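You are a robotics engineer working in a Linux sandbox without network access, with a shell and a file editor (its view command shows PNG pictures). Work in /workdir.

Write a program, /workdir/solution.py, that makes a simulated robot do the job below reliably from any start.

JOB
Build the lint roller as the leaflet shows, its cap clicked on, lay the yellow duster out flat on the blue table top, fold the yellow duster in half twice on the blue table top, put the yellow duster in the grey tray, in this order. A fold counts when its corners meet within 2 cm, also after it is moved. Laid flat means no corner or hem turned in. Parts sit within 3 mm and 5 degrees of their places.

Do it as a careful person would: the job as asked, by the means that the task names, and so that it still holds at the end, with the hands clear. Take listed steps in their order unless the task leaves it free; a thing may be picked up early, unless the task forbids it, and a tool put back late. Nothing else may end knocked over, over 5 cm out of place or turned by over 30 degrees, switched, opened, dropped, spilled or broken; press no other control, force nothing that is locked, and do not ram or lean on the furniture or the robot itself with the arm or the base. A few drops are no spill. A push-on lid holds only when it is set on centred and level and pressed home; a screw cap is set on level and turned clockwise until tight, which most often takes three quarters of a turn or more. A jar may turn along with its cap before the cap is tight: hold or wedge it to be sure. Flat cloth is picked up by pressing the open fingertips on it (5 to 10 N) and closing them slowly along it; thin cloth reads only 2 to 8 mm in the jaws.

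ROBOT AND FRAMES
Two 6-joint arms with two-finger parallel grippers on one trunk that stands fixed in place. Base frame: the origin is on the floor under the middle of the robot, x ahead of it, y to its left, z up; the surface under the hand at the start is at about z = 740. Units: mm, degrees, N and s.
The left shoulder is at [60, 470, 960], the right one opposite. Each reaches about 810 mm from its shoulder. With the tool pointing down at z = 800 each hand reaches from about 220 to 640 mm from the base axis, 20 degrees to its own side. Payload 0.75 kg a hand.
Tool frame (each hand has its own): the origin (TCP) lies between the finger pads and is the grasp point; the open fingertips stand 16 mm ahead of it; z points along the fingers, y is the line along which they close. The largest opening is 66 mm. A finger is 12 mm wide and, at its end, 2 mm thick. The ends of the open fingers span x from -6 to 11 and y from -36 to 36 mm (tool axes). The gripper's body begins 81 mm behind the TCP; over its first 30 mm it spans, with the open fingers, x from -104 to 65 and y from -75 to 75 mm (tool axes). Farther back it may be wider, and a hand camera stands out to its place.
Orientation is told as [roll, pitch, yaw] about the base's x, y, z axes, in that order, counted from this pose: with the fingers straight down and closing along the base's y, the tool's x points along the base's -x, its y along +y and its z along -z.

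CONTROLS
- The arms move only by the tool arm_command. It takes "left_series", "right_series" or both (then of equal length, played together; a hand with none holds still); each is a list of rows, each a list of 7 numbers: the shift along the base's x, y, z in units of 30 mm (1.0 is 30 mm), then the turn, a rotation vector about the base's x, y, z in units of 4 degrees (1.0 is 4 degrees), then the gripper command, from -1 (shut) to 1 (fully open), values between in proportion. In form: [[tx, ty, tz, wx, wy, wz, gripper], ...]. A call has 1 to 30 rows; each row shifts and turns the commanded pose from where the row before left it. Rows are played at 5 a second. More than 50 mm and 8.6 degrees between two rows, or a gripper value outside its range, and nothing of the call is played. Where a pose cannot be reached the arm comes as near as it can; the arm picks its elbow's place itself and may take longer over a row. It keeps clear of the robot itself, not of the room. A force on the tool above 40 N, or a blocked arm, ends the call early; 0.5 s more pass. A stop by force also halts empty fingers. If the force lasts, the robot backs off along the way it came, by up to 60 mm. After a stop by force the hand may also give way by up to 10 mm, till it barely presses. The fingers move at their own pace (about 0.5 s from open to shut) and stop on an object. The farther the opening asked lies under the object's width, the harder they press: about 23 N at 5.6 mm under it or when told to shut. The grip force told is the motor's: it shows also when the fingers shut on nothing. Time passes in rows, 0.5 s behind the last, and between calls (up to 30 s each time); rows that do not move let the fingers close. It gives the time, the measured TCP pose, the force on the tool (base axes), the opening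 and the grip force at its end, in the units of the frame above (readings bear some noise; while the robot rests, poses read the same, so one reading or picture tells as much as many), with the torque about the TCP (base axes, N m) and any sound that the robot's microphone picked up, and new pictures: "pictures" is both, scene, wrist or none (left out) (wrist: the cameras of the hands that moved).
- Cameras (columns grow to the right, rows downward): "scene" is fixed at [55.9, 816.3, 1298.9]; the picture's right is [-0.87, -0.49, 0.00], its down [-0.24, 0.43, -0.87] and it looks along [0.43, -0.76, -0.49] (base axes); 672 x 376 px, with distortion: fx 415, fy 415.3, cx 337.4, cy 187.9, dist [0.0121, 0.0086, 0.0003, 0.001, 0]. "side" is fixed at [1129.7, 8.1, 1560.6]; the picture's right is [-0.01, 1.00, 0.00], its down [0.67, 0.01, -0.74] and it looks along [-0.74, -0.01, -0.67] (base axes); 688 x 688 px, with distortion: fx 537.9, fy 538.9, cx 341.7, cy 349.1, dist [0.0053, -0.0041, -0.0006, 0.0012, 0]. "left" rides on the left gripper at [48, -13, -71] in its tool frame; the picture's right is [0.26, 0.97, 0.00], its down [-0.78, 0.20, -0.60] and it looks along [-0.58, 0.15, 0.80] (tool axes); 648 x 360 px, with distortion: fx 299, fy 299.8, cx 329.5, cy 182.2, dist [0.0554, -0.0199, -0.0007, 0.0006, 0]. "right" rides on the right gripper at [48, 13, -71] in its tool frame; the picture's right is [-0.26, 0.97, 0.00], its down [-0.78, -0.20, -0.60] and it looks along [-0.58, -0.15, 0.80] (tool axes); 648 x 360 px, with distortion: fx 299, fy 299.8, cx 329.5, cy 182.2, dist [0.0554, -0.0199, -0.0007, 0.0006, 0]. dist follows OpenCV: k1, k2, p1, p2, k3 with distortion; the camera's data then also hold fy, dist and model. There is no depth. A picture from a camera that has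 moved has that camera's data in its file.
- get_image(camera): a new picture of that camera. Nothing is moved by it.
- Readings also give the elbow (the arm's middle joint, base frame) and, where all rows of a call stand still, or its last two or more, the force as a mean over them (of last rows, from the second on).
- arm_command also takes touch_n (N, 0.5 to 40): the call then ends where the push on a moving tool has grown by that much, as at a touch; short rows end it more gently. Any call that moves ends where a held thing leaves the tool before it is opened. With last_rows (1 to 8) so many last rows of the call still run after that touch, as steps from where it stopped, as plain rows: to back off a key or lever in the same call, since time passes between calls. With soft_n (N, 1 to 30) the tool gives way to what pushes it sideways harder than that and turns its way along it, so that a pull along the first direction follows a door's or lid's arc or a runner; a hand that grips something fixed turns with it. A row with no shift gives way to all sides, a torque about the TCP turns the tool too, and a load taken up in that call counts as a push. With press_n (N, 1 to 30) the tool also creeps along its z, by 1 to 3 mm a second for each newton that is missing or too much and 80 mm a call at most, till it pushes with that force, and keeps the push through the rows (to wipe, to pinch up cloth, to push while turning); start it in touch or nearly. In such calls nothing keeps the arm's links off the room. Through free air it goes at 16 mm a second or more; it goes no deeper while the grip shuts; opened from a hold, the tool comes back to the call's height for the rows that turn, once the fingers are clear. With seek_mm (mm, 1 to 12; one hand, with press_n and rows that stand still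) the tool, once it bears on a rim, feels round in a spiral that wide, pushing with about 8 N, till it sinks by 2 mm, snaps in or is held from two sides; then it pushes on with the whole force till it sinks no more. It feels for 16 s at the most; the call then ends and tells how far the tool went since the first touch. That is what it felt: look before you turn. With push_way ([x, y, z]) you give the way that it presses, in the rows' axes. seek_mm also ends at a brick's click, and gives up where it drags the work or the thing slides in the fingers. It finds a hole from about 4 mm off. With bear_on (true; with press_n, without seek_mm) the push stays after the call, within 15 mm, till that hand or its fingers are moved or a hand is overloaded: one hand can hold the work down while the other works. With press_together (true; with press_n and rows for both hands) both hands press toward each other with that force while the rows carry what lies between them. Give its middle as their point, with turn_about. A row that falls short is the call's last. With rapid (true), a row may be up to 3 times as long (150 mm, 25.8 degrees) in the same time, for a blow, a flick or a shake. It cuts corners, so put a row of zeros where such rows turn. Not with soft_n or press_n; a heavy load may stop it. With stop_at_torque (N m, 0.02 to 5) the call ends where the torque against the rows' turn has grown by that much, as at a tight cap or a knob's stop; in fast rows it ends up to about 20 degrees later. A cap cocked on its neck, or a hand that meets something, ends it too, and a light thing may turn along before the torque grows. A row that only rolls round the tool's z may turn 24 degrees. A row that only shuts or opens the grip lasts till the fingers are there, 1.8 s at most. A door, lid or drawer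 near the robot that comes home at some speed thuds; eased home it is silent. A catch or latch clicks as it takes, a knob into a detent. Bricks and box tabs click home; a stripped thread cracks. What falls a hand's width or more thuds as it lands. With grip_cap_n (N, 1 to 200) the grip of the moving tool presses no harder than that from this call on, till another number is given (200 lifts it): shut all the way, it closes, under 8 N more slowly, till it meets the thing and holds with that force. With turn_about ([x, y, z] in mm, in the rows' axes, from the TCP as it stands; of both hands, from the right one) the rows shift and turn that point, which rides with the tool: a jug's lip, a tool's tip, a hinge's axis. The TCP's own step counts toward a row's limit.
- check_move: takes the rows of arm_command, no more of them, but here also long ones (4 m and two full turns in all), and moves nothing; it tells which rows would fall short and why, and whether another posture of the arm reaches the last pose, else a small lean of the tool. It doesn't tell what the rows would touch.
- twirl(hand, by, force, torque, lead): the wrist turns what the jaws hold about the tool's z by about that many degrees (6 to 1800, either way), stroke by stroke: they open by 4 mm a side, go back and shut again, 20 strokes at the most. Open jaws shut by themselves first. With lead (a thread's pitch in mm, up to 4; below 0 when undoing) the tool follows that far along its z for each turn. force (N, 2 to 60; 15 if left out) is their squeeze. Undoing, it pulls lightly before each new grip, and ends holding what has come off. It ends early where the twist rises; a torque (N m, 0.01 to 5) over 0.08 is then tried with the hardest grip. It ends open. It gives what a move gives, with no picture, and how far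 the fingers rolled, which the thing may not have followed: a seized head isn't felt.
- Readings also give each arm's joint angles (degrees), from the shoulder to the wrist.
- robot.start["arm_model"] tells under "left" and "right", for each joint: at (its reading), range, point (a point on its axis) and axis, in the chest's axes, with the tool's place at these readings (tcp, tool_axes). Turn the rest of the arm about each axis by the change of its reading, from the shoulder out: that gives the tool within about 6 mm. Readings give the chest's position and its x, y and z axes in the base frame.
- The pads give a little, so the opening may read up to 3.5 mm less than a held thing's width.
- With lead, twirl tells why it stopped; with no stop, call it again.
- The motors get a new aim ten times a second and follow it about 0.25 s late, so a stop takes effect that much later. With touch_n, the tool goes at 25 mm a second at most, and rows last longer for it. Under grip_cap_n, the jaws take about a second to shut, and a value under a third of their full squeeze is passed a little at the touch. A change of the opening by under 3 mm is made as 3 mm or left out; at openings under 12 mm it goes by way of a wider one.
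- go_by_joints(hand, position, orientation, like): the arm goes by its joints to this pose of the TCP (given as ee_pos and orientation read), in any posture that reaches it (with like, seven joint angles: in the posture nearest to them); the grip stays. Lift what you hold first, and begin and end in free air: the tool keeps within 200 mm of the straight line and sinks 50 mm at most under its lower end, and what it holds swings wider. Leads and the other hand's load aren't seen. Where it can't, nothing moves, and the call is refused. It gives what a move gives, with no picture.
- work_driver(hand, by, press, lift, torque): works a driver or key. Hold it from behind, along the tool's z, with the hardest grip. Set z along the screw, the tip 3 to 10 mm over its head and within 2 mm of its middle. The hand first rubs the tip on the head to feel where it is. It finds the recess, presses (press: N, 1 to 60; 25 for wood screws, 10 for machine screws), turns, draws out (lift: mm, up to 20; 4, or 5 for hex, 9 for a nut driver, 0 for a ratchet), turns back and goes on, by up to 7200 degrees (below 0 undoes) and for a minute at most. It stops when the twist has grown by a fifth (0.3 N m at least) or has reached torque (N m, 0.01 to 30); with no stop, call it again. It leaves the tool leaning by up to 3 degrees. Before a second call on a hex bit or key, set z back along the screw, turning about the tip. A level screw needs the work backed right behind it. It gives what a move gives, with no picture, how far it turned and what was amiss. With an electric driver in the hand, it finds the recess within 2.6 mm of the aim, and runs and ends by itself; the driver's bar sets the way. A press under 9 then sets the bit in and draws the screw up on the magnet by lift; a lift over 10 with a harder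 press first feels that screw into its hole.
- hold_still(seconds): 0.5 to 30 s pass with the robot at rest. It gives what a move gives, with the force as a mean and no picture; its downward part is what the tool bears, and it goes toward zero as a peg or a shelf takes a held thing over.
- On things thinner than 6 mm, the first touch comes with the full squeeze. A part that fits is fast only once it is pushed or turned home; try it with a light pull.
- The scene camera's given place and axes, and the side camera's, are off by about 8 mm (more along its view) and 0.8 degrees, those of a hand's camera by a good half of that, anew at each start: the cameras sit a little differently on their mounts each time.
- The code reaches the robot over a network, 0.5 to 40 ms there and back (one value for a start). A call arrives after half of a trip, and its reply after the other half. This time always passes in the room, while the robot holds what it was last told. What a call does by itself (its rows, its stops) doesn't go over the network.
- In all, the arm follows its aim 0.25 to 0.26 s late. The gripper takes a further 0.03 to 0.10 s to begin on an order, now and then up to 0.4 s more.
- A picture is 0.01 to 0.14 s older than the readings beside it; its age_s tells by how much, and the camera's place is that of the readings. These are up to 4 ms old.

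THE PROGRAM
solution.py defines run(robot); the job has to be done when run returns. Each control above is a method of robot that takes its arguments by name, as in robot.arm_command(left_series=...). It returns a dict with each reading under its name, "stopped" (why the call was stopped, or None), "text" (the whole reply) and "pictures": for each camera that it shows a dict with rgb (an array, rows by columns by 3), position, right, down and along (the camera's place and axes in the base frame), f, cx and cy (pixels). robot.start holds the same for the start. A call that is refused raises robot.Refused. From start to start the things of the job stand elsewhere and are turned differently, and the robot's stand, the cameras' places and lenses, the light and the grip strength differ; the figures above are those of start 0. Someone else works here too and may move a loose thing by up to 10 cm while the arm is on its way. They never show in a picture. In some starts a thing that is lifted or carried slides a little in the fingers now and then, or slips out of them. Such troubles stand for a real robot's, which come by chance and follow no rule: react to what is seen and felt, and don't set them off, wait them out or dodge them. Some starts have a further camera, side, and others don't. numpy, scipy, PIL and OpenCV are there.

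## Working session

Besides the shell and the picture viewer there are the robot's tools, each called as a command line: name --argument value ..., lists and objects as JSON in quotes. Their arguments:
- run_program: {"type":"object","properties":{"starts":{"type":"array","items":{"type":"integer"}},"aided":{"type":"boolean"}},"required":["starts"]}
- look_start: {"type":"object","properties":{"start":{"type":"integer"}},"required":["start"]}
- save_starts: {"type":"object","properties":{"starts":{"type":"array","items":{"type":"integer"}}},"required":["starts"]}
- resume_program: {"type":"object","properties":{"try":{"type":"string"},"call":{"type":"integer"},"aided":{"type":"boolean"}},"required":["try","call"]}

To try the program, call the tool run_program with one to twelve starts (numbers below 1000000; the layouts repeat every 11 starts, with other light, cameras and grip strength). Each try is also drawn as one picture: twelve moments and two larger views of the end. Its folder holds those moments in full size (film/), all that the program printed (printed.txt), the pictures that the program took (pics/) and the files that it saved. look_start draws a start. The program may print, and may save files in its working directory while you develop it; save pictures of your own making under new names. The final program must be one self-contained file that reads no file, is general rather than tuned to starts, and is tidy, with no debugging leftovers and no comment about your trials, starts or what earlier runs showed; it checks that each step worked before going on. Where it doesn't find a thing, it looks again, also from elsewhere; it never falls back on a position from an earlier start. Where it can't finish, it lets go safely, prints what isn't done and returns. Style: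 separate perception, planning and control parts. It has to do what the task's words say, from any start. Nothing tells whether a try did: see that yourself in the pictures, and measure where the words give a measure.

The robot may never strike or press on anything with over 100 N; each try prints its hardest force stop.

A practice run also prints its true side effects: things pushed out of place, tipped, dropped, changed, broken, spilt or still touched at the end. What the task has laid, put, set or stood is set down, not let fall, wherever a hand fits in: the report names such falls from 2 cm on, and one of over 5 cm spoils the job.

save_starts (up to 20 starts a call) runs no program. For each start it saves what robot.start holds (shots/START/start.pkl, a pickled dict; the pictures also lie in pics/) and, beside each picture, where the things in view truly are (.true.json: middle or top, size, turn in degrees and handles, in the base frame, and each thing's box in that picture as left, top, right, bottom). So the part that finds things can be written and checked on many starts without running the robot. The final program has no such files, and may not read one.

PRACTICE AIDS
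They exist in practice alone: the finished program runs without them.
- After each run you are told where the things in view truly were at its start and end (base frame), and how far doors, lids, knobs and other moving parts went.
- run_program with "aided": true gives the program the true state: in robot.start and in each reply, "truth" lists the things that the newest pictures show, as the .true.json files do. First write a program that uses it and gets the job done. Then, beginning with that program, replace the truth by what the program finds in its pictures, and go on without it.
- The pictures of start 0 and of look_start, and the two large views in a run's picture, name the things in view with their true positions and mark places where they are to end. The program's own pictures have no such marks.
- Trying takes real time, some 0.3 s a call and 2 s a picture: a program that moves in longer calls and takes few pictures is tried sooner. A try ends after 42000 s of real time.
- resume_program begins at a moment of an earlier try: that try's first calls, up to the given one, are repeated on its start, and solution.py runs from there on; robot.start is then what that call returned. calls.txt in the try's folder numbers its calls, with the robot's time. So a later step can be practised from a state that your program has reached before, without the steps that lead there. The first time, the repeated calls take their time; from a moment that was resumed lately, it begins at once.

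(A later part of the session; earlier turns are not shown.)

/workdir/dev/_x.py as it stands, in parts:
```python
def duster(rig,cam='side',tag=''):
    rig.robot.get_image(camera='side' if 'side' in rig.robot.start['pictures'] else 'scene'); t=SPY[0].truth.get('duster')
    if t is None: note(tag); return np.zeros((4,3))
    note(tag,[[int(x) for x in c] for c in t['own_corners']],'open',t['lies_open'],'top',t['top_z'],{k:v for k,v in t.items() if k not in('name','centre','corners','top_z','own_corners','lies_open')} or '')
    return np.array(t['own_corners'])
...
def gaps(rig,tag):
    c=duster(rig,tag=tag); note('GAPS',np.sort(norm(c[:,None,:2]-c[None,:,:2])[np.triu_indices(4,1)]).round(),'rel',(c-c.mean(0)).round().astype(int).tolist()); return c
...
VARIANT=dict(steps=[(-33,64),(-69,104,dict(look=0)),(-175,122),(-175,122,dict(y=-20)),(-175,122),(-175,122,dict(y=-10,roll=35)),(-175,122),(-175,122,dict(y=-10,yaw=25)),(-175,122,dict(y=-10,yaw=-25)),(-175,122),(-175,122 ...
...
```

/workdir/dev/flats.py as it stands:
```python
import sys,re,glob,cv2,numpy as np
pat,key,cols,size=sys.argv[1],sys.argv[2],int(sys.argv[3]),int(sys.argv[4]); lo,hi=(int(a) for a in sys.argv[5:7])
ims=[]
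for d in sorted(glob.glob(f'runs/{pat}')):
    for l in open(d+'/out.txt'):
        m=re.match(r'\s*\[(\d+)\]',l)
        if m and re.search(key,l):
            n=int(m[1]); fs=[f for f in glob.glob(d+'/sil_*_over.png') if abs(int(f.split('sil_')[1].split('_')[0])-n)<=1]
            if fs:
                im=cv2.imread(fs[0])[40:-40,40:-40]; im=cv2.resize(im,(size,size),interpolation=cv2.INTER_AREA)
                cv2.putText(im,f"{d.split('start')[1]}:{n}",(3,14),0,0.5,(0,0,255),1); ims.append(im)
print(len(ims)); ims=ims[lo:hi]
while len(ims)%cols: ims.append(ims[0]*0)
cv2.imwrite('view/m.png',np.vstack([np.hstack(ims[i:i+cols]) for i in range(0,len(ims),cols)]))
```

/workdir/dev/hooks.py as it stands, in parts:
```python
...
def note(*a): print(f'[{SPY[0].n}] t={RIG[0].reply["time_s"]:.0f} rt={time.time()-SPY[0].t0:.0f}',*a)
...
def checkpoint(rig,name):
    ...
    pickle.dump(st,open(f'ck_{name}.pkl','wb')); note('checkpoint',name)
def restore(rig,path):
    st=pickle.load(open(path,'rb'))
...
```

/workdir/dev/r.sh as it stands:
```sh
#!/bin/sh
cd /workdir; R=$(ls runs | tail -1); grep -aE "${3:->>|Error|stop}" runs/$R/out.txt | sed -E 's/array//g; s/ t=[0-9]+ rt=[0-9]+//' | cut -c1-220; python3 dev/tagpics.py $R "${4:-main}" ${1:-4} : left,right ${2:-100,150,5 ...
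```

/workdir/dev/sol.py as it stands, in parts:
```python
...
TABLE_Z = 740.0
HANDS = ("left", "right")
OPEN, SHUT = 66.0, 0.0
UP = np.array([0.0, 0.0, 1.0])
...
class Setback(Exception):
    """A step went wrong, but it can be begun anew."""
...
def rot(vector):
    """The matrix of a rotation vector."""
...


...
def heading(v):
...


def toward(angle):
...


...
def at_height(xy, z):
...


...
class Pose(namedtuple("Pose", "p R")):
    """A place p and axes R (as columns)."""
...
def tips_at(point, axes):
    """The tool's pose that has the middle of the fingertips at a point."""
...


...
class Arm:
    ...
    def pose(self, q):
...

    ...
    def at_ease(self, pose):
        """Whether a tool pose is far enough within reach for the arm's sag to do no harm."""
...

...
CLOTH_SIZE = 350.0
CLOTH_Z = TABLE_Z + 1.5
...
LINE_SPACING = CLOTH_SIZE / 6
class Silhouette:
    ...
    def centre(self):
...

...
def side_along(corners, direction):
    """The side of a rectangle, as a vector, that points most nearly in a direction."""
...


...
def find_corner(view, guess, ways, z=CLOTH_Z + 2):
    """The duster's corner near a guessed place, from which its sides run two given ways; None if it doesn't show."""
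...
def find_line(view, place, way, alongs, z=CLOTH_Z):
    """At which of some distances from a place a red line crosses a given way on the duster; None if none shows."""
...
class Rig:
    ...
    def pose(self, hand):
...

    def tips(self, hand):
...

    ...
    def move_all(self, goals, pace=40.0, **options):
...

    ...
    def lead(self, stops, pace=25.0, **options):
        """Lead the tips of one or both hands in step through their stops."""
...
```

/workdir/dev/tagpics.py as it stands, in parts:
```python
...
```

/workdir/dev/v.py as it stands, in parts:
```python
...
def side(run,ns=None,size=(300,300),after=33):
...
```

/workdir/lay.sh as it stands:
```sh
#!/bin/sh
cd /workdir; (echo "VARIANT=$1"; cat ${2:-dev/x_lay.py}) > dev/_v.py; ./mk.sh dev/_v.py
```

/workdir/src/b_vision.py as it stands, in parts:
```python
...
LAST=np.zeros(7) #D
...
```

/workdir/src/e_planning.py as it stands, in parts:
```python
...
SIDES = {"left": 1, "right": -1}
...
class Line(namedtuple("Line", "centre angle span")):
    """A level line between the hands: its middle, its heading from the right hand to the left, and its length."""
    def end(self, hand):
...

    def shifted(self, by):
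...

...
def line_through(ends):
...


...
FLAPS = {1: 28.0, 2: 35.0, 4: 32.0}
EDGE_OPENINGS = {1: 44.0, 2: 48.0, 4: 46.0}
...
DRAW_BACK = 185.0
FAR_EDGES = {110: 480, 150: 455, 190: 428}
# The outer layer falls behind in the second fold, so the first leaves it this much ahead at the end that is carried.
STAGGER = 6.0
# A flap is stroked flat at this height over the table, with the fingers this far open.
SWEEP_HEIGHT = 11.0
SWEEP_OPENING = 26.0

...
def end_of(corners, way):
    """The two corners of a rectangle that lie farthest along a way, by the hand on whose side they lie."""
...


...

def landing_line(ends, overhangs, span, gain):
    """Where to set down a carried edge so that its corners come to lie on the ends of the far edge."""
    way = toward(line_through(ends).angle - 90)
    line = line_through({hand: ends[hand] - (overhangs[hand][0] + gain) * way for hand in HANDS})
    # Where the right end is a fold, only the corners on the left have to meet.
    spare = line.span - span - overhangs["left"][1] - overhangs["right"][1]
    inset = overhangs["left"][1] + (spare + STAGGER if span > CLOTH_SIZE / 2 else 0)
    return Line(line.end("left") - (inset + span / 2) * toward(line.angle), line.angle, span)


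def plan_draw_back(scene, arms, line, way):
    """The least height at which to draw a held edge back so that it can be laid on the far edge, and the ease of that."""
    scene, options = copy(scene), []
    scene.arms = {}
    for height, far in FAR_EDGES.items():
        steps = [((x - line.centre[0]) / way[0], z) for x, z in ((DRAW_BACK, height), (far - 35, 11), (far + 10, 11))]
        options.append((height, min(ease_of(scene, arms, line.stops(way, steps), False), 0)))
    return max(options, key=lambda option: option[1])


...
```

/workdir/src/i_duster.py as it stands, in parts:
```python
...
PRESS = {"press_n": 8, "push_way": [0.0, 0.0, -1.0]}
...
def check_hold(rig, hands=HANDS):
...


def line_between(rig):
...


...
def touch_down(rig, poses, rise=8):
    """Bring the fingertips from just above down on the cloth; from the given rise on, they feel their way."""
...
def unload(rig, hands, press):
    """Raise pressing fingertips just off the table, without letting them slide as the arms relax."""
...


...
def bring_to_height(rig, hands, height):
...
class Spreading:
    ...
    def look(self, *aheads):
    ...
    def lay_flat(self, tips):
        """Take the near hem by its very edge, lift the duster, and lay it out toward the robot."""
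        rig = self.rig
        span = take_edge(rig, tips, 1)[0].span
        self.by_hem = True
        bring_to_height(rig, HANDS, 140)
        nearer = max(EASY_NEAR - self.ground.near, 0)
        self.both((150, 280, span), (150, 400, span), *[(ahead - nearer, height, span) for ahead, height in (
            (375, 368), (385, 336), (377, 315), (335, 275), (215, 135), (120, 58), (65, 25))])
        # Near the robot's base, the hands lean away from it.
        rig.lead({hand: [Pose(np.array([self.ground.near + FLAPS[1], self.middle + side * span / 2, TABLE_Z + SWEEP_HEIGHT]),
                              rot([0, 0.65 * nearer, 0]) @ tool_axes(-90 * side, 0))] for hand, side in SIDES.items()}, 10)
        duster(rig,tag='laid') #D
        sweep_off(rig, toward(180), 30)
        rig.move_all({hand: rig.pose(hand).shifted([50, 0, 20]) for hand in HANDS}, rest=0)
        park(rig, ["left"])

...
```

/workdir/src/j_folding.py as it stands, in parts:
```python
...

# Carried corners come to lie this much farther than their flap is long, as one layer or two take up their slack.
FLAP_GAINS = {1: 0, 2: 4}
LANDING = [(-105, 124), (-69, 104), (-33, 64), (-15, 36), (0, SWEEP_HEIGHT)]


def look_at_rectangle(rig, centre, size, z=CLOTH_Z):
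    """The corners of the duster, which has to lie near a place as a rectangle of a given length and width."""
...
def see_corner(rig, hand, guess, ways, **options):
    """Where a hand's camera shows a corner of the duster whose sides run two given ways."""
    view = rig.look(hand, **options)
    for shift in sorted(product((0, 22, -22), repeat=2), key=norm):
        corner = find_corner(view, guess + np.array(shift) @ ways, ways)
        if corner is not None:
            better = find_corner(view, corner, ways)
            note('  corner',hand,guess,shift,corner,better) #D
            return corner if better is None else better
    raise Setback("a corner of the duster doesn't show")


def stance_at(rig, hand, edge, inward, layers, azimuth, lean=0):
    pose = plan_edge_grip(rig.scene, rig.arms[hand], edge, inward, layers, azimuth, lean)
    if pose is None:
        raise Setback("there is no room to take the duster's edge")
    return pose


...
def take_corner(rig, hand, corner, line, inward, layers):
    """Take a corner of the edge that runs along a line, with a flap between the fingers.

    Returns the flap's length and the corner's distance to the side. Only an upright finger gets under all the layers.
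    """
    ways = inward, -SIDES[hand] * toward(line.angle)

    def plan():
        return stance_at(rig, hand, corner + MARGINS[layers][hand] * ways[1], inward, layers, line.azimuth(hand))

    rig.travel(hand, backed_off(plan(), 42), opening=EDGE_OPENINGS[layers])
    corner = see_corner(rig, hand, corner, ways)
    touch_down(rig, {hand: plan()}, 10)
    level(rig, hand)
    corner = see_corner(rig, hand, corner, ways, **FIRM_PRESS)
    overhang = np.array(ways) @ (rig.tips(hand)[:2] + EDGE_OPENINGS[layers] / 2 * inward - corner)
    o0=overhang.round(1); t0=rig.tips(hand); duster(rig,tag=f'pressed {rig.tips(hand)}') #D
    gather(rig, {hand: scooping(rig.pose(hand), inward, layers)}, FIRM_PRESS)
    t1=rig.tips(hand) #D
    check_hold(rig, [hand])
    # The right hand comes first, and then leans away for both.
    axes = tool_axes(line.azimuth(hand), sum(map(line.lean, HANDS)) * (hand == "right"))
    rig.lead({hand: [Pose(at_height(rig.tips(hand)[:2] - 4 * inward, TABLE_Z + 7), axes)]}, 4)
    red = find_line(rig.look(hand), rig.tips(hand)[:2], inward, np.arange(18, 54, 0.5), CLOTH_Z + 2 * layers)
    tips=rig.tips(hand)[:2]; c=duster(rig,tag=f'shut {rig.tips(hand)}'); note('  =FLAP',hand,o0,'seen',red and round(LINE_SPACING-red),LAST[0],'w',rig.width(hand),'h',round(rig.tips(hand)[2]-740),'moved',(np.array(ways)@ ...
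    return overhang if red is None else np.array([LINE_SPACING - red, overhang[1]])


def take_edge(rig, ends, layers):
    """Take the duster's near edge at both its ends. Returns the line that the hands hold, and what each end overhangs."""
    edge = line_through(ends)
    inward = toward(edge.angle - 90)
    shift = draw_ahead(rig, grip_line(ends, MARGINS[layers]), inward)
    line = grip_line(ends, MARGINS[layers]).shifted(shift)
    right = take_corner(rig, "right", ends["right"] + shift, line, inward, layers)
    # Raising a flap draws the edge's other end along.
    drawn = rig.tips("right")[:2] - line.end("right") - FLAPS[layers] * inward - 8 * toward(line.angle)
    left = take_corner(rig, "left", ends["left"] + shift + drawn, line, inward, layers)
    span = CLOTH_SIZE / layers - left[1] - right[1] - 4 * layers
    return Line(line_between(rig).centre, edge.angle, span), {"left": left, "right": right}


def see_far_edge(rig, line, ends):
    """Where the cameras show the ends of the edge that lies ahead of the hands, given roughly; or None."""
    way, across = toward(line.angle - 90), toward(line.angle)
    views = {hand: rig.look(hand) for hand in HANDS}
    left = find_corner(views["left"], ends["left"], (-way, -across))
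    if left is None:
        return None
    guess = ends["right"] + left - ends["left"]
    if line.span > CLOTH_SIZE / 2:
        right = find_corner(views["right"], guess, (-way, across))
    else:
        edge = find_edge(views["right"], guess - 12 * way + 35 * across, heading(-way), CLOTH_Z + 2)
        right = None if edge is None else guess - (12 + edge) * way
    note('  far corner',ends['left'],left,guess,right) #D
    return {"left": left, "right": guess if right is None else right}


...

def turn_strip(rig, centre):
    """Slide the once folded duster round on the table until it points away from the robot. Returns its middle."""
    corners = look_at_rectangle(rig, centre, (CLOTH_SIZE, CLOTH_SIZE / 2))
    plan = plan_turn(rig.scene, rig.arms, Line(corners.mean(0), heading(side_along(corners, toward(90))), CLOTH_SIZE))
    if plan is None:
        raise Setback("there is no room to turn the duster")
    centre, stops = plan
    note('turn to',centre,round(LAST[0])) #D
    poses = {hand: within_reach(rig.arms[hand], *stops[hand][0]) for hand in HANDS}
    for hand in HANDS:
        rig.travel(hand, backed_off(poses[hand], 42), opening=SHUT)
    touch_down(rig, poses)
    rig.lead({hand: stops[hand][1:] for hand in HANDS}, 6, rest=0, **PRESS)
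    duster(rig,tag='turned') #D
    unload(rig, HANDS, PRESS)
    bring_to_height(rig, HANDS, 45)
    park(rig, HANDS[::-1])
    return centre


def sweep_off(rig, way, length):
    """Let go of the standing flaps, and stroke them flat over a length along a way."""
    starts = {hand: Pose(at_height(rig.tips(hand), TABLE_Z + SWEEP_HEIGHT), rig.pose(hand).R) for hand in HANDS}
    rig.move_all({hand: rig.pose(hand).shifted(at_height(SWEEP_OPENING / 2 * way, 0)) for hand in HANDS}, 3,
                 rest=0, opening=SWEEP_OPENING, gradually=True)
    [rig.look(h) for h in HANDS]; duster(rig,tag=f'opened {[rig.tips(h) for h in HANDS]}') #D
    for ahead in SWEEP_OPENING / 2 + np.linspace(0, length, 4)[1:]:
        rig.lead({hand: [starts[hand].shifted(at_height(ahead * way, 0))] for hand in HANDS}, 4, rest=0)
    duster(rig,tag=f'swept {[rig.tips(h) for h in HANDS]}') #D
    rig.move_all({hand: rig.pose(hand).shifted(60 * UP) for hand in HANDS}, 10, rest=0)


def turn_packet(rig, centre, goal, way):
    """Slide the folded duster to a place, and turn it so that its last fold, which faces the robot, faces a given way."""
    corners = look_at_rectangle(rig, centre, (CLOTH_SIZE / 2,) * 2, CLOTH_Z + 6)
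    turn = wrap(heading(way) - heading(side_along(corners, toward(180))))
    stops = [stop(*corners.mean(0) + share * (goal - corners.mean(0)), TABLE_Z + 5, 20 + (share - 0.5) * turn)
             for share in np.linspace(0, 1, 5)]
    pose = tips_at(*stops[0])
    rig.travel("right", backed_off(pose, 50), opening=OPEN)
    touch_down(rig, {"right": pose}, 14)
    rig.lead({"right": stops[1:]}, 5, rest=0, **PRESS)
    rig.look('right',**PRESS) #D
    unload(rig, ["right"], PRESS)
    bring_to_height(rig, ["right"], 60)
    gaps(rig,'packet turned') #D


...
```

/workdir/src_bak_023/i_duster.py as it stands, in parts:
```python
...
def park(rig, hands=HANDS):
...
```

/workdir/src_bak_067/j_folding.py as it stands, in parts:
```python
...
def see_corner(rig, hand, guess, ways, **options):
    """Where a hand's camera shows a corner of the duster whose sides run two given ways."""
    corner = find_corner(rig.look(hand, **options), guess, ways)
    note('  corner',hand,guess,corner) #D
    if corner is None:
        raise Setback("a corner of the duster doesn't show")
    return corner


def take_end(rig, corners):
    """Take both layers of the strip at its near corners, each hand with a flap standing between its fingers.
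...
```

```bash
cd /workdir && cp -r src src_bak_110 && cat > /tmp/e1.py <<'EOF'
import sys; sys.path.insert(0,'dev'); from ed import *
P='src/e_planning.py'; J='src/j_folding.py'; I='src/i_duster.py'
sub(P,"FAR_EDGES = {110: 480, 150: 455, 190: 428}","FAR_EDGES = {110: 480, 150: 448, 190: 410}")
sub(P,"STAGGER = 6.0","STAGGER = 4.0")
cut(P,"def landing_line","def plan_draw_back",'''def landing_line(ends, flaps, margins, span):
    """Where to set down a carried edge so that its corners come to lie on the ends of the far edge."""
    way = toward(line_through(ends).angle - 90)
    line = line_through({hand: ends[hand] - flaps[hand] * way for hand in HANDS})
    # Where the right end is a fold, only the corners on the left have to meet.
    spare = np.clip(line.span - span - sum(margins.values()), 0, 12)
    inset = margins["left"] + (spare / 2 + STAGGER if span > CLOTH_SIZE / 2 else 0)
    return Line(line.end("left") - (inset + span / 2) * toward(line.angle), line.angle, span)


''')
cut(J,"# Carried corners come","LANDING = ",'''# The way on which a carried edge comes down: how far short of its place, and how high.
''')
cut(J,"    view = rig.look(hand, **options)\n    for shift","def stance_at",'''    corner = find_corner(rig.look(hand, **options), guess, ways)
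    note('  corner',hand,guess,corner) #D
    if corner is None:
        raise Setback("a corner of the duster doesn't show")
    return corner


''')
sub(J,"    Returns the flap's length and the corner's distance to the side. Only an upright finger gets under all the layers.",
"    Returns the flap's length, or None if that doesn't show, and the corner's distance to the side.\n    Only an upright finger gets under all the layers.")
sub(J,"    overhang = np.array(ways) @ (rig.tips(hand)[:2] + EDGE_OPENINGS[layers] / 2 * inward - corner)\n    o0=overhang.round(1);",
"    margin = (rig.tips(hand)[:2] - corner) @ ways[1]\n    o0=(np.array(ways) @ (rig.tips(hand)[:2] + EDGE_OPENINGS[layers] / 2 * inward - corner)).round(1);")
sub(J,"    return overhang if red is None else np.array([LINE_SPACING - red, overhang[1]])","    return None if red is None else LINE_SPACING - red, margin")
sub(J,"Returns the line that the hands hold, and what each end overhangs.","Returns the line that the hands hold, their flaps and their margins.")
sub(J,'''    right = take_corner(rig, "right"''','''    flaps, margins = {}, {}
    flaps["right"], margins["right"] = take_corner(rig, "right"''')
sub(J,'''    left = take_corner(rig, "left"''','''    flaps["left"], margins["left"] = take_corner(rig, "left"''')
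sub(J,'''    span = CLOTH_SIZE / layers - left[1] - right[1] - 4 * layers
    return Line(line_between(rig).centre, edge.angle, span), {"left": left, "right": right}''','''    span = CLOTH_SIZE / layers - sum(margins.values()) - 4 * layers
    return Line(line_between(rig).centre, edge.angle, span), flaps, margins''')
cut(J,"def see_far_edge","def turn_strip",'''def see_far_edge(rig, ends):
    """Where the cameras show the ends of the edge that lies ahead of the hands, given roughly; or None."""
    way, across = toward(line_through(ends).angle - 90), toward(line_through(ends).angle)
    seen = {hand: find_corner(rig.look(hand), ends[hand], (-way, -side * across)) for hand, side in SIDES.items()}
    note('  far corner',*ends.values(),'->',*seen.values()) #D
    shifts = [seen[hand] - ends[hand] for hand in HANDS if seen[hand] is not None]
    return {hand: ends[hand] + shifts[0] if seen[hand] is None else seen[hand] for hand in HANDS} if shifts else None


def land(rig, ends, flaps, margins, span):
    """Bring the carried edge down toward the far edge, whose ends are roughly known. Returns them as seen."""
    seen = None
    for step in LANDING + LANDING[-1:]:
        if rig.tips("left")[2] > TABLE_Z + 85:
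            seen = see_far_edge(rig, seen or ends) or seen
        elif seen is None:
            raise Setback("the duster's far edge doesn't show")
        goal = landing_line(seen or ends, flaps, margins, span)
        rig.lead(goal.stops(toward(goal.angle - 90), [step]), 8, rest=0)
    duster(rig,tag=f'landed {rig.tips("left")} {rig.tips("right")} {goal.end("left")} {goal.end("right")}') #D
    check_hold(rig)
    return seen


def lay_on(rig, ends, flaps, margins, span, layers):
    """Land the carried edge until the red line behind the fingers shows that it will meet the far edge. Returns that edge."""
    for tries_left in range(3, -1, -1):
        ends = land(rig, ends, flaps, margins, span)
        way, misses = toward(line_through(ends).angle - 90), []
        for hand in HANDS:
            view=rig.look(hand); red=find_line(view,rig.tips(hand)[:2],-way,np.arange(-4,50,.5),CLOTH_Z+4*layers); s=LAST[0]; ac=-SIDES[hand]*toward(heading(way)+90); lat=find_line(view,rig.tips(hand)[:2]-45*way,ac,np.arange(10,60,.5),CLOTH_Z+4*layers); note('  =RED',hand,red,s,'flap',round(flaps[hand],1),'miss',None if red is None else round(LINE_SPACING-red-(ends[hand]-rig.tips(hand)[:2])@way,1),'lat',lat,LAST[0],None if lat is None else round(lat-LINE_SPACING+(rig.tips(hand)[:2]-ends[hand])@ac,1)) #D
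            red = find_line(rig.look(hand), rig.tips(hand)[:2], -way, np.arange(-4, 50, 0.5), CLOTH_Z + 4 * layers)
            if red is not None:
                flaps = {**flaps, hand: LINE_SPACING - red + LAGS[layers]}
            misses.append(flaps[hand] - (ends[hand] - rig.tips(hand)[:2]) @ way)
        if np.abs(misses).max() < 5 or not tries_left:
            return line_through(ends)
        rig.lead(line_between(rig).stops(way, LANDING[::-1]), 10)


def iron(rig, edge):
    """Stroke the corners at an edge flat: one fingertip of each hand holds the cloth while the other slides off it."""
    way, across = toward(edge.angle - 90), at_height(toward(edge.angle), 0)
    stops = edge._replace(span=edge.span - 24).stops(way, [(-42, 3)])
    poses = {hand: tips_at(stops[hand][0].p, rot(-3 * across) @ stops[hand][0].R) for hand in HANDS}
    rig.move_all({hand: pose.shifted(45 * UP) for hand, pose in poses.items()}, rest=3, opening=SHUT)
    touch_down(rig, poses)
    [rig.look(h,**PRESS) for h in HANDS]; duster(rig,tag=f'pinned {[rig.tips(h) for h in HANDS]} {[rig.arms[h].at_ease(poses[h]) for h in HANDS]}') #D
    rig.move_all({hand: rig.pose(hand).shifted(at_height(25 * way, 0)) for hand in HANDS}, 2,
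                 rest=0, opening=50, gradually=True, **PRESS)
    [rig.look(h,**PRESS) for h in HANDS]; duster(rig,tag=f'ironed {[rig.tips(h) for h in HANDS]}') #D
    unload(rig, HANDS, PRESS)
    bring_to_height(rig, HANDS, 60)


def fold(rig, centre, layers):
    """Carry the near edge of the duster over onto its far edge. Returns the middle of the folded duster."""
    corners = look_at_rectangle(rig, centre, (CLOTH_SIZE, CLOTH_SIZE / layers))
    line, flaps, margins = take_edge(rig, end_of(corners, -side_along(corners, toward(0))), layers)
    # The duster is first drawn toward the robot, which brings its far edge within easy reach.
    way = toward(line.angle - 90)
    height, _ = plan_draw_back(rig.scene, rig.arms, line, way)
    back, far = ((x - line.centre[0]) / way[0] for x in (DRAW_BACK, FAR_EDGES[height]))
    rig.lead(line.stops(way, [(0, 45), (-15, 110), (back, height), (far - 205, 122)]), 12)
    check_hold(rig)
    line = line._replace(span=min(line.span, line_between(rig).span + 1))
    ends = {hand: line.end(hand) + (far - 10) * way + side * margins[hand] * toward(line.angle) for hand, side in SIDES.items()}
    checkpoint(rig,f'upright{layers}'); note(line,flaps,margins,ends,height); duster(rig,tag='upright') #D
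    edge = lay_on(rig, ends, {hand: (flaps[hand] or FLAPS[layers]) + 4 for hand in HANDS}, margins, line.span, layers)
    way = toward(edge.angle - 90)
    sweep_off(rig, way, 46, 20)
    iron(rig, edge)
    park(rig)
    return edge.centre - CLOTH_SIZE / 4 * way


''')
cut(J,"def sweep_off","def turn_packet",'''def sweep_off(rig, way, opening, length):
    """Let go of the standing flaps, and sweep them down over a length along a way."""
    starts = {hand: Pose(at_height(rig.tips(hand), TABLE_Z + SWEEP_HEIGHT), rig.pose(hand).R) for hand in HANDS}
    rig.move_all({hand: rig.pose(hand).shifted(at_height(opening / 2 * way, 0)) for hand in HANDS}, 3,
                 rest=0, opening=opening, gradually=True)
    [rig.look(h) for h in HANDS]; duster(rig,tag=f'opened {[rig.tips(h) for h in HANDS]}') #D
    for ahead in opening / 2 + np.arange(10, length + 1, 10):
        rig.lead({hand: [starts[hand].shifted(at_height(ahead * way, 0))] for hand in HANDS}, 4, rest=0)
    duster(rig,tag=f'swept {[rig.tips(h) for h in HANDS]}') #D
    rig.move_all({hand: rig.pose(hand).shifted(50 * UP) for hand in HANDS}, 10, rest=0)


''')
sub(J,"(0, SWEEP_HEIGHT)]\n","(0, SWEEP_HEIGHT)]\n# The outer one of the carried layers is to end this far short of the far edge, since the inner one ends ahead of it.\nLAGS = {1: 0, 2: 2}\n")
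sub(P,'''# A flap is stroked flat at this height over the table, with the fingers this far open.
SWEEP_HEIGHT = 11.0
SWEEP_OPENING = 26.0''','''# A flap is swept down at this height over the table.
SWEEP_HEIGHT = 11.0''')
sub(I,"sweep_off(rig, toward(180), 30)","sweep_off(rig, toward(180), 26, 30)")
sub(I,".shifted([50, 0, 20])",".shifted([50, 0, 30])")
EOF
python3 /tmp/e1.py && cat > dev/x_r4.py <<'EOF'
def main(rig,spy):
    V=dict(ck='107_start73/ck_upright1',n=738,layers=1,span=314.6,flaps=(24.8,26.8),margins=(12.9,18.5),ends=((474.7,22.6),(477.3,-331.9))); V.update(VARIANT); globals().update({k:v for k,v in V.items() if k.isupper()})
    restore(rig,f'/workdir/runs/{V["ck"]}.pkl'); spy.n=V['n']
    ends={h:np.array(o,float) for h,o in zip(HANDS,V['ends'])}; way=toward(line_through(ends).angle-90)
    if rig.tips('left')[2]<780: rig.lead(line_between(rig).stops(way, LANDING[::-1]), 10)
    edge=lay_on(rig,ends,{h:f+4 for h,f in zip(HANDS,V['flaps'])},dict(zip(HANDS,V['margins'])),V['span'],V['layers'])
    sweep_off(rig,way,46,20); iron(rig,edge); gaps(rig,'=FOLD'); [rig.look(h) for h in HANDS]
EOF
./lay.sh "dict()" dev/x_r4.py
```

```text
builtTraceback (most recent call last):
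  File "/tmp/e1.py", line 3, in <module>
    sub(P,"FAR_EDGES = {110: 480, 150: 455, 190: 428}","FAR_EDGES = {110: 480, 150: 448, 190: 410}")
    ~~~^^^^^^^^^^^^^^^^^^^^^^^^^^^^^^^^^^^^^^^^^^^^^^^^^^^^^^^^^^^^^^^^^^^^^^^^^^^^^^^^^^^^^^^^^^^^^
  File "/workdir/dev/ed.py", line 2, in sub
    f='/workdir/src/'+f+'.py'*(f[-3:]!='.py'); s=open(f).read(); assert s.count(a)>=1,(f,a); open(f,'w').write(s.replace(a,b,n))
                                                 ~~~~^^^
FileNotFoundError: [Errno 2] No such file or directory: '/workdir/src/src/e_planning.py'
cat: dev/x_r4.py: No such file or directory
```

resume_program --try "107_start73" --call 738 --aided true

```text
start 73: the program ran to its end; ended at 994 s after 0 calls; force stops 0; side effects: lr duster is still touched; picture: runs/111_start73/film.png
truly, at the start (base frame, mm): roller drum middle [394.0, 209.0, 784.0], turned 146.0 degrees; bearing ring middle [357.0, 27.0, 746.0], turned -159.0 degrees; fresh lint roll middle [316.0, 329.0, 790.0], turned -138.0 degrees; roller cover middle [491.0, 236.0, 802.0], turned -123.0 degrees; roller end cap middle [293.0, 104.0, 749.0], turned -70.0 degrees; yellow duster middle [516.0, -216.0, 761.0], its own corners [[553.0, -104.0, 762.0], [509.0, -210.0, 741.0], [432.0, -316.0, 741.0], [584.0, -200.0, 750.0]], 18% lying open; blue table top top [560.0, -145.0, 740.0], turned -90.0 degrees; tray top [390.0, -490.0, 744.0], turned -90.0 degrees; lint roller handle middle [490.0, 125.0, 849.0], turned -90.0 degrees; leaflet middle [684.0, 126.0, 873.0], turned -88.0 degrees
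truly, at the end (base frame, mm): roller cover middle [489.0, 125.0, 903.0], turned -97.0 degrees; yellow duster middle [395.0, -157.0, 744.0], its own corners [[446.0, 4.0, 750.0], [448.0, -324.0, 749.0], [470.0, -331.0, 744.0], [472.0, 24.0, 741.0]], 48% lying open; tray top [390.0, -490.0, 744.0], turned -90.0 degrees; lint roller handle middle [490.0, 125.0, 849.0], turned -89.0 degrees; grey tray middle [390.0, -490.0, 755.0], turned -90.0 degrees; leaflet middle [684.0, 126.0, 873.0], turned -88.0 degrees
```

```bash
cd /workdir && sed -i "s#P='src/e_planning.py'; J='src/j_folding.py'; I='src/i_duster.py'#P='e_planning'; J='j_folding'; I='i_duster'#" /tmp/e1.py && python3 /tmp/e1.py; cat > dev/x_r4.py <<'EOF'
def main(rig,spy):
    V=dict(ck='107_start73/ck_upright1',n=738,layers=1,span=314.6,flaps=(24.8,26.8),margins=(12.9,18.5),ends=((474.7,22.6),(477.3,-331.9))); V.update(VARIANT); globals().update({k:v for k,v in V.items() if k.isupper()})
    restore(rig,f'/workdir/runs/{V["ck"]}.pkl'); spy.n=V['n']
    ends={h:np.array(o,float) for h,o in zip(HANDS,V['ends'])}; way=toward(line_through(ends).angle-90)
    if rig.tips('left')[2]<780: rig.lead(line_between(rig).stops(way, LANDING[::-1]), 10)
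    edge=lay_on(rig,ends,{h:f+4 for h,f in zip(HANDS,V['flaps'])},dict(zip(HANDS,V['margins'])),V['span'],V['layers'])
    sweep_off(rig,way,46,20); iron(rig,edge); gaps(rig,'=FOLD'); [rig.look(h) for h in HANDS]
EOF
./lay.sh "dict()" dev/x_r4.py
```

```text
built
```

resume_program --try "107_start73" --call 738 --aided true

```text
start 73: the program ran to its end; ended at 1062 s after 66 calls; force stops 0; side effects: none; picture: runs/112_start73/film.png
truly, at the start (base frame, mm): roller drum middle [394.0, 209.0, 784.0], turned 146.0 degrees; bearing ring middle [357.0, 27.0, 746.0], turned -159.0 degrees; fresh lint roll middle [316.0, 329.0, 790.0], turned -138.0 degrees; roller cover middle [491.0, 236.0, 802.0], turned -123.0 degrees; roller end cap middle [293.0, 104.0, 749.0], turned -70.0 degrees; yellow duster middle [516.0, -216.0, 761.0], its own corners [[553.0, -104.0, 762.0], [509.0, -210.0, 741.0], [432.0, -316.0, 741.0], [584.0, -200.0, 750.0]], 18% lying open; blue table top top [560.0, -145.0, 740.0], turned -90.0 degrees; tray top [390.0, -490.0, 744.0], turned -90.0 degrees; lint roller handle middle [490.0, 125.0, 849.0], turned -90.0 degrees; leaflet middle [684.0, 126.0, 873.0], turned -88.0 degrees
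truly, at the end (base frame, mm): roller cover middle [489.0, 125.0, 903.0], turned -97.0 degrees; yellow duster middle [401.0, -152.0, 743.0], its own corners [[482.0, 26.0, 747.0], [478.0, -323.0, 753.0], [480.0, -329.0, 742.0], [482.0, 26.0, 741.0]], 49% lying open; blue table top top [560.0, -145.0, 740.0], turned -90.0 degrees; tray top [390.0, -490.0, 744.0], turned -90.0 degrees; lint roller handle middle [490.0, 125.0, 849.0], turned -89.0 degrees; grey tray middle [390.0, -490.0, 755.0], turned -90.0 degrees; leaflet middle [684.0, 126.0, 873.0], turned -88.0 degrees
```

```bash
cd /workdir && dev/r.sh 4 100,100,550,360 '.' 'lay_on|iron|main'
```

```text
[741]   far corner [474.7  22.6] [ 477.3 -331.9] -> [476.7  21.6] [ 476.8 -331.9]
[744]   far corner [476.7  21.6] [ 476.8 -331.9] -> [476.7  21.1] [ 476.8 -331.4]
[747]   far corner [476.7  21.1] [ 476.8 -331.4] -> [477.2  21.1] [ 476.8 -332.4]
[752] landed [446.9   1.  746.9] [ 445.  -314.9  748.5] [448.3   0.5] [ 446.1 -314.1] [[443, 11, 747], [444, -319, 748], [482, -329, 745], [484, 24, 741]] open 0.49 top 759.0 
[753]   =RED left 6.0 0.081 flap 28.8 miss 21.9 lat None 0.0 None
[755]   =RED right 19.5 0.151 flap 30.8 miss 6.6 lat None 0.0 None
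[759]   far corner [477.2  21.1] [ 476.8 -332.4] -> [486.2  24.6] [ 483.8 -331.9]
[762]   far corner [486.2  24.6] [ 483.8 -331.9] -> [486.7  24.1] [ 483.8 -331.9]
[765]   far corner [486.7  24.1] [ 483.8 -331.9] -> [486.2  24.1] [ 484.3 -332.4]
[770] landed [433.9   3.5 748.8] [ 447.3 -312.   751.7] [434.6   2.1] [ 444.8 -312.3] [[430, 13, 749], [447, -316, 751], [485, -326, 744], [481, 28, 741]] open 0.5 top 762.0 
[771]   =RED left 4.5 0.152 flap 52.3 miss 1.4 lat None 0.0 None
[773]   =RED right 22.0 0.153 flap 38.8 miss -0.4 lat None 0.0 None
[778] opened [([455. ,   2.7, 747.9]), ([ 469.4, -311.4,  749.5])] [[428, 13, 753], [447, -310, 757], [484, -327, 743], [481, 25, 741]] open 0.49 top 769.0 
[781] swept [([478.9,   7.4, 751.7]), ([ 490.3, -311.4,  751.3])] [[463, 17, 752], [476, -315, 754], [484, -327, 744], [491, 21, 741]] open 0.49 top 767.0 
[792] pinned [([446.4,  10.2, 744.7]), ([ 442.2, -320.3,  743.5])] [np.False_, np.True_] [[477, 17, 743], [477, -315, 754], [485, -326, 743], [492, 20, 741]] open 0.49 top 758.0 
[796] ironed [([461.1,  10.5, 746.5]), ([ 460.4, -317.7,  745.3])] [[480, 25, 743], [476, -321, 755], [478, -326, 745], [480, 24, 741]] open 0.49 top 756.0 
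[802] =FOLD [[482, 26, 747], [478, -323, 753], [480, -329, 742], [482, 26, 741]] open 0.49 top 756.0 
[802] GAPS [  0.   6. 349. 349. 355. 355.] rel [[2, 176, 1], [-2, -173, 7], [0, -179, -4], [2, 176, -5]]
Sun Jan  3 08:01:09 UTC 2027
```

```bash
cd /workdir && for d in runs/107_*; do echo -n "${d#runs/107_}: "; grep -aE "\] (hem|taut|FLAT\?)|anew" $d/out.txt | sed -E 's/.*\] hem .* ([0-9]+)( t=.*)?$/H\1/; s/.*\] taut ([0-9]+).*/t\1/; s/.*FLAT\? sides \[([^]]*)\] cut ([0-9.]+) stray ([0-9.]+).*/F(\1|\2|\3)/; s/.*anew.*/ANEW/' | sed -E 's/\.[0-9]* */ /g' | tr '\n' ' ' | cut -c1-420; echo; done; grep -a "hem" runs/107_start65/out.txt | head -3; sed -n '/def locate_tray/,/^def /p' src/g_survey.py; sed -n '/def park/,/^def /p' src/*.py
```

```text
start64: ANEW ANEW ANEW ANEW 

start65: ANEW 

start66: ANEW 

start67: ANEW 

start68: 
start69: ANEW ANEW 

start70: ANEW ANEW 

start71: 
start72: ANEW 

start73: ANEW ANEW 

start74: ANEW ANEW ANEW ANEW 

start75: ANEW ANEW ANEW ANEW 

[452] t=637 rt=1218 hem [334.  70.] [ 350. -204.] 274
[508] t=730 rt=1591 hem [374.  50.] [ 390. -218.] 268
[563] t=821 rt=1939 hem [376. 120.] [ 364. -162.] 282
def locate_tray(rig):
    """Find the tray where it stands now."""
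    views = []
    for poses in (TRAY_VIEWS, SECOND_TRAY_VIEWS):
        views += tour(rig, "right", poses)
        tray = find_tray(views)
        if tray is not None:
            note('tray',tray.p,round(heading(tray.R[:,0]))) #D
            rig.scene.tray = tray
            return
    raise Failure("can't find the tray")


def survey(rig):
def park(rig, hands=HANDS):
    """Take the hands out of the way; one that the other arm has held up goes on afterward."""
    for hand in 2 * list(hands):
        if norm(rig.pose(hand).p - PARKED[hand].p) > 45 or rig.openings[hand] != OPEN:
            rig.travel(hand, PARKED[hand], opening=OPEN)


def locate_tray(rig):
```

```bash
cd /workdir && cat > dev/seq.py <<'EOF'
import sys,glob,re
for d in sorted(glob.glob('/workdir/runs/'+sys.argv[1])):
    out=[]
    for l in open(d+'/out.txt',errors='replace'):
        t=re.search(r' t=(\d+) rt=(\d+)',l)
        if m:=re.search(r' hem \[.* (\d+)\s*$',l): out.append('H'+m[1])
        elif m:=re.search(r' taut (\d+)',l): out.append('t'+m[1])
        elif m:=re.search(r'FLAT\? sides \[([^]]*)\] cut ([\d.]+) stray ([\d.]+)',l): out.append('F(%s|%.0f|%.0f)'%(' '.join('%.0f'%float(x) for x in m[1].split()),float(m[2]),float(m[3])))
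        elif m:=re.search(r'=FLAP (.).* seen (\w+)',l): out.append(m[1]+m[2].replace('None','-'))
        elif m:=re.search(r'=RED (.).* miss (\S+)',l): out.append('m'+m[1]+m[2].replace('None','?'))
        elif m:=re.search(r'(=FOLD\d|=END|RECT \(175.0, 175.0\))',l): out.append(f'\n    {m[1][:6]}@{t[1]}/{t[2]}' if t else m[1]); want=1
        elif (m:=re.search(r'GAPS \[([^]]*)\]',l)) and out and ('=' in out[-1] or 'RECT' in out[-1]): out.append('G'+','.join(x.rstrip('.') for x in m[1].split() if float(x)<100))
        elif 'anew' in l or 'Failure' in l or 'Error' in l: out.append('<'+l.strip().replace('Spreading the duster anew: ','')+'>\n   ')
        if t: last=t[0]
    print(d.split('/')[-1],' '.join(out).rstrip(),'|',last)
EOF
python3 dev/seq.py '107_*'
```

```text
107_start64 t371 t268 H238 t249 H346 r27 l27 F(355 356 344 346|11|8) r34 l28 
    =FOLD1@988/2281 G10,16 r25 l26 <the duster's far corner doesn't show.>
    <a tip of the duster can't be pinched.>
    <a tip of the duster can't be pinched.>
    <a tip of the duster can't be pinched.>
    t308 t276 <if time.time()-SPY[0].t0>LIMIT: raise Failure('dev time limit')>
    <<run_path>.Failure: dev time limit> |  t=1588 rt=4733
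107_start65 t234 t234 H274 t266 H268 t272 H282 t233 H304 t274 H293 t246 H286 t252 H296 t260 H306 t278 H298 <the duster doesn't come to lie flat.>
    <if time.time()-SPY[0].t0>LIMIT: raise Failure('dev time limit')>
    <<run_path>.Failure: dev time limit> |  t=1393 rt=4612
107_start66 t301 t192 H179 <the duster's hem doesn't lie open.>
    t321 t281 H221 t202 H307 t298 H293 t277 H225 t371 t247 H286 t322 H338 r21 l- F(351 354 338 351|15|14) H342 t338 <if time.time()-SPY[0].t0>LIMIT: raise Failure('dev time limit')>
    <<run_path>.Failure: dev time limit> |  t=1467 rt=4526
107_start67 t369 t267 H289 t273 H279 t249 H291 t274 H291 t265 H304 t267 H288 t245 H300 t266 H283 t250 H257 <the duster doesn't come to lie flat.>
    t370 t234 <if time.time()-SPY[0].t0>LIMIT: raise Failure('dev time limit')>
    <<run_path>.Failure: dev time limit> |  t=1587 rt=4757
107_start68 t369 t309 H274 t264 H327 t326 H344 r- l- F(358 362 281 362|31|40) H358 t333 H350 r- l23 F(325 354 357 360|8|9) H354 t335 H358 r28 l5 F(340 359 322 354|15|13) H350 t347 H354 r- l23 F(352 355 347 359|7|8) r29 l17 
    =FOLD1@1600/4627 G6,7 r26 l25 
    =FOLD2@1779/5088 G4,8,10,11,12,16 
    RECT (@1800/5105 G4,8,10,11,12,16 
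    RECT (@1823/5163 G4,7,9,9,12,14 
    RECT (@1859/5249 G3,5,5,13,14,18 
    =END@1859/5250 G3,5,5,13,14,18 |  t=1862 rt=5252
107_start69 t330 t192 <the duster has slipped out of the fingers.>
    <a tip of the duster can't be pinched.>
    t260 t298 H338 r14 l16 F(346 353 348 345|28|16) H346 t328 H350 r36 l30 F(348 352 352 350|21|9) H350 t340 H348 r- l19 F(346 356 344 347|27|15) H340 t334 <if time.time()-SPY[0].t0>LIMIT: raise Failure('dev time limit')>
    <<run_path>.Failure: dev time limit> |  t=1446 rt=4535
107_start70 t343 t213 H222 t208 <the duster has slipped out of the fingers.>
    t375 t297 H352 r28 l31 F(354 359 327 354|32|23) H352 t340 H355 r30 l27 F(348 356 341 352|8|8) r25 l25 
    =FOLD1@1340/3520 G14,22 r34 l29 
    =FOLD2@1520/4195 G13,15,26,27,28,29 
    RECT (@1542/4212 G13,15,26,27,28,29 <the duster doesn't lie as it should.>
    t189 t374 <if time.time()-SPY[0].t0>LIMIT: raise Failure('dev time limit')>
    <<run_path>.Failure: dev time limit> |  t=1707 rt=4895
107_start71 <raise Failure("can't find the tray")>
    <<run_path>.Failure: can't find the tray> |  t=465 rt=584
107_start72 t374 t291 H345 r29 l30 F(316 354 351 353|4|16) H348 t339 H332 t330 H352 r- l33 F(341 352 353 350|11|8) r32 l38 
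    =FOLD1@1206/2886 G10,20 r30 l11 <the duster's far corner doesn't show.>
    t238 t270 H356 r21 l24 F(315 357 325 347|24|12) H350 t337 <if time.time()-SPY[0].t0>LIMIT: raise Failure('dev time limit')>
    <<run_path>.Failure: dev time limit> |  t=1727 rt=4853
107_start73 t373 t292 H352 r27 l30 F(322 357 322 347|4|4) H348 t339 H351 r28 l25 F(352 354 350 354|7|4) r27 l25 
    =FOLD1@1013/2484 G14,26 r28 l27 <the duster's far corner doesn't show.>
    <a tip of the duster can't be pinched.>
    t344 t289 H286 t277 H271 t238 <if time.time()-SPY[0].t0>LIMIT: raise Failure('dev time limit')>
    <<run_path>.Failure: dev time limit> |  t=1622 rt=4711
107_start74 t372 t269 H273 t271 H273 t244 H184 <the duster's hem doesn't lie open.>
    t372 t245 H350 r30 l32 F(346 356 352 352|6|6) r30 l33 
    =FOLD1@1263/3283 G7,9 r23 l24 <the duster's far corner doesn't show.>
    <a tip of the duster can't be pinched.>
    <a tip of the duster can't be pinched.>
    <if time.time()-SPY[0].t0>LIMIT: raise Failure('dev time limit')>
    <<run_path>.Failure: dev time limit> |  t=1620 rt=4568
107_start75 <a tip of the duster can't be pinched.>
    t363 t265 H245 t282 H342 r26 l27 F(353 356 349 351|7|6) r28 l27 
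    =FOLD1@1301/2941 G11,22 r23 l28 <the duster's far corner doesn't show.>
    <a tip of the duster can't be pinched.>
    <a tip of the duster can't be pinched.>
    t212 t372 <if time.time()-SPY[0].t0>LIMIT: raise Failure('dev time limit')>
    <<run_path>.Failure: dev time limit> |  t=1842 rt=5083
```

```bash
cd /workdir && grep -a "FLAT?" runs/107_*/out.txt | sed -E 's/runs.107_start//; s/.out.txt:\[[0-9]+\] t=[0-9]+ rt=[0-9]+//' | cut -c1-220
```

```text
64 FLAT? sides [354.8 356.3 344.3 346.4] cut 10.8 stray 7.6 area 0.962 [[235, 71, 742], [227, -278, 741], [579, -279, 741], [574, 73, 741]] open 0.98 top 754.0 
66 FLAT? sides [351.3 353.7 337.6 350.8] cut 15.1 stray 13.6 area 0.927 [[274, 113, 746], [566, 139, 754], [609, -199, 744], [261, -214, 753]] open 0.96 top 760.0 
68 FLAT? sides [357.7 361.5 280.6 362.4] cut 31.4 stray 39.5 area 0.855 [[575, 161, 741], [621, -188, 743], [275, -238, 747], [278, 98, 741]] open 0.93 top 766.0 
68 FLAT? sides [325.  354.5 357.4 359.7] cut 7.9 stray 9.1 area 0.912 [[277, 113, 752], [299, -229, 742], [593, -271, 744], [624, 75, 749]] open 0.95 top 756.0 
68 FLAT? sides [340.1 358.6 322.  353.7] cut 14.7 stray 13.4 area 0.857 [[591, 153, 741], [621, -192, 748], [275, -228, 746], [300, 106, 741]] open 0.93 top 763.0 
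68 FLAT? sides [352.3 355.2 346.9 358.7] cut 6.6 stray 7.7 area 0.952 [[279, 115, 752], [243, -223, 741], [591, -273, 745], [624, 73, 750]] open 0.98 top 752.0 
69 FLAT? sides [346.5 353.4 347.7 345.4] cut 28.1 stray 15.8 area 0.947 [[256, 120, 744], [265, -196, 742], [565, -270, 741], [607, 83, 741]] open 0.97 top 752.0 
69 FLAT? sides [348.  352.5 351.5 349.8] cut 21.2 stray 9.2 area 0.947 [[596, 138, 741], [571, -194, 763], [253, -229, 741], [256, 107, 741]] open 0.98 top 763.0 
69 FLAT? sides [345.7 355.7 344.  347.2] cut 26.6 stray 14.7 area 0.948 [[262, 117, 741], [265, -196, 742], [565, -276, 743], [603, 68, 751]] open 0.96 top 752.0 
70 FLAT? sides [354.2 358.8 326.8 354.1] cut 31.8 stray 23.0 area 0.934 [[566, -180, 741], [216, -179, 757], [211, 168, 741], [462, 118, 743]] open 0.94 top 762.0 
70 FLAT? sides [347.8 356.  341.1 351.6] cut 8.1 stray 7.7 area 0.946 [[221, -176, 748], [568, -177, 741], [566, 171, 743], [220, 168, 756]] open 0.97 top 756.0 
72 FLAT? sides [315.9 353.8 350.9 353. ] cut 3.6 stray 16.0 area 0.913 [[576, 128, 741], [554, -212, 743], [230, -227, 743], [224, 116, 751]] open 0.94 top 769.0 
72 FLAT? sides [340.6 352.5 352.9 349.7] cut 10.7 stray 8.3 area 0.943 [[576, 120, 741], [561, -232, 741], [242, -222, 741], [231, 113, 741]] open 0.97 top 755.0 
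72 FLAT? sides [315.2 357.4 324.7 347.2] cut 23.7 stray 12.4 area 0.879 [[494, -261, 741], [533, 92, 741], [236, 118, 743], [230, -207, 741]] open 0.9 top 751.0 
73 FLAT? sides [322.  356.9 322.2 347.4] cut 3.9 stray 4.0 area 0.863 [[514, 34, 743], [515, -319, 741], [225, -324, 745], [218, 23, 747]] open 0.9 top 748.0 
73 FLAT? sides [352.2 354.  349.7 354. ] cut 7.2 stray 4.0 area 0.960 [[222, 21, 741], [230, -319, 741], [575, -330, 742], [575, 26, 741]] open 0.97 top 750.0 
74 FLAT? sides [346.2 356.1 351.7 352.2] cut 6.4 stray 6.2 area 0.973 [[595, 85, 747], [599, -263, 741], [246, -267, 748], [247, 73, 741]] open 0.98 top 754.0 
75 FLAT? sides [352.8 355.6 348.9 351. ] cut 7.4 stray 5.5 area 0.955 [[239, 68, 742], [241, -280, 741], [593, -283, 742], [581, 63, 741]] open 0.98 top 757.0 
```

```bash
cd /workdir && python3 dev/flats.py '107_*' 'FLAT\?' 6 270 0 18
```

```text
18
```

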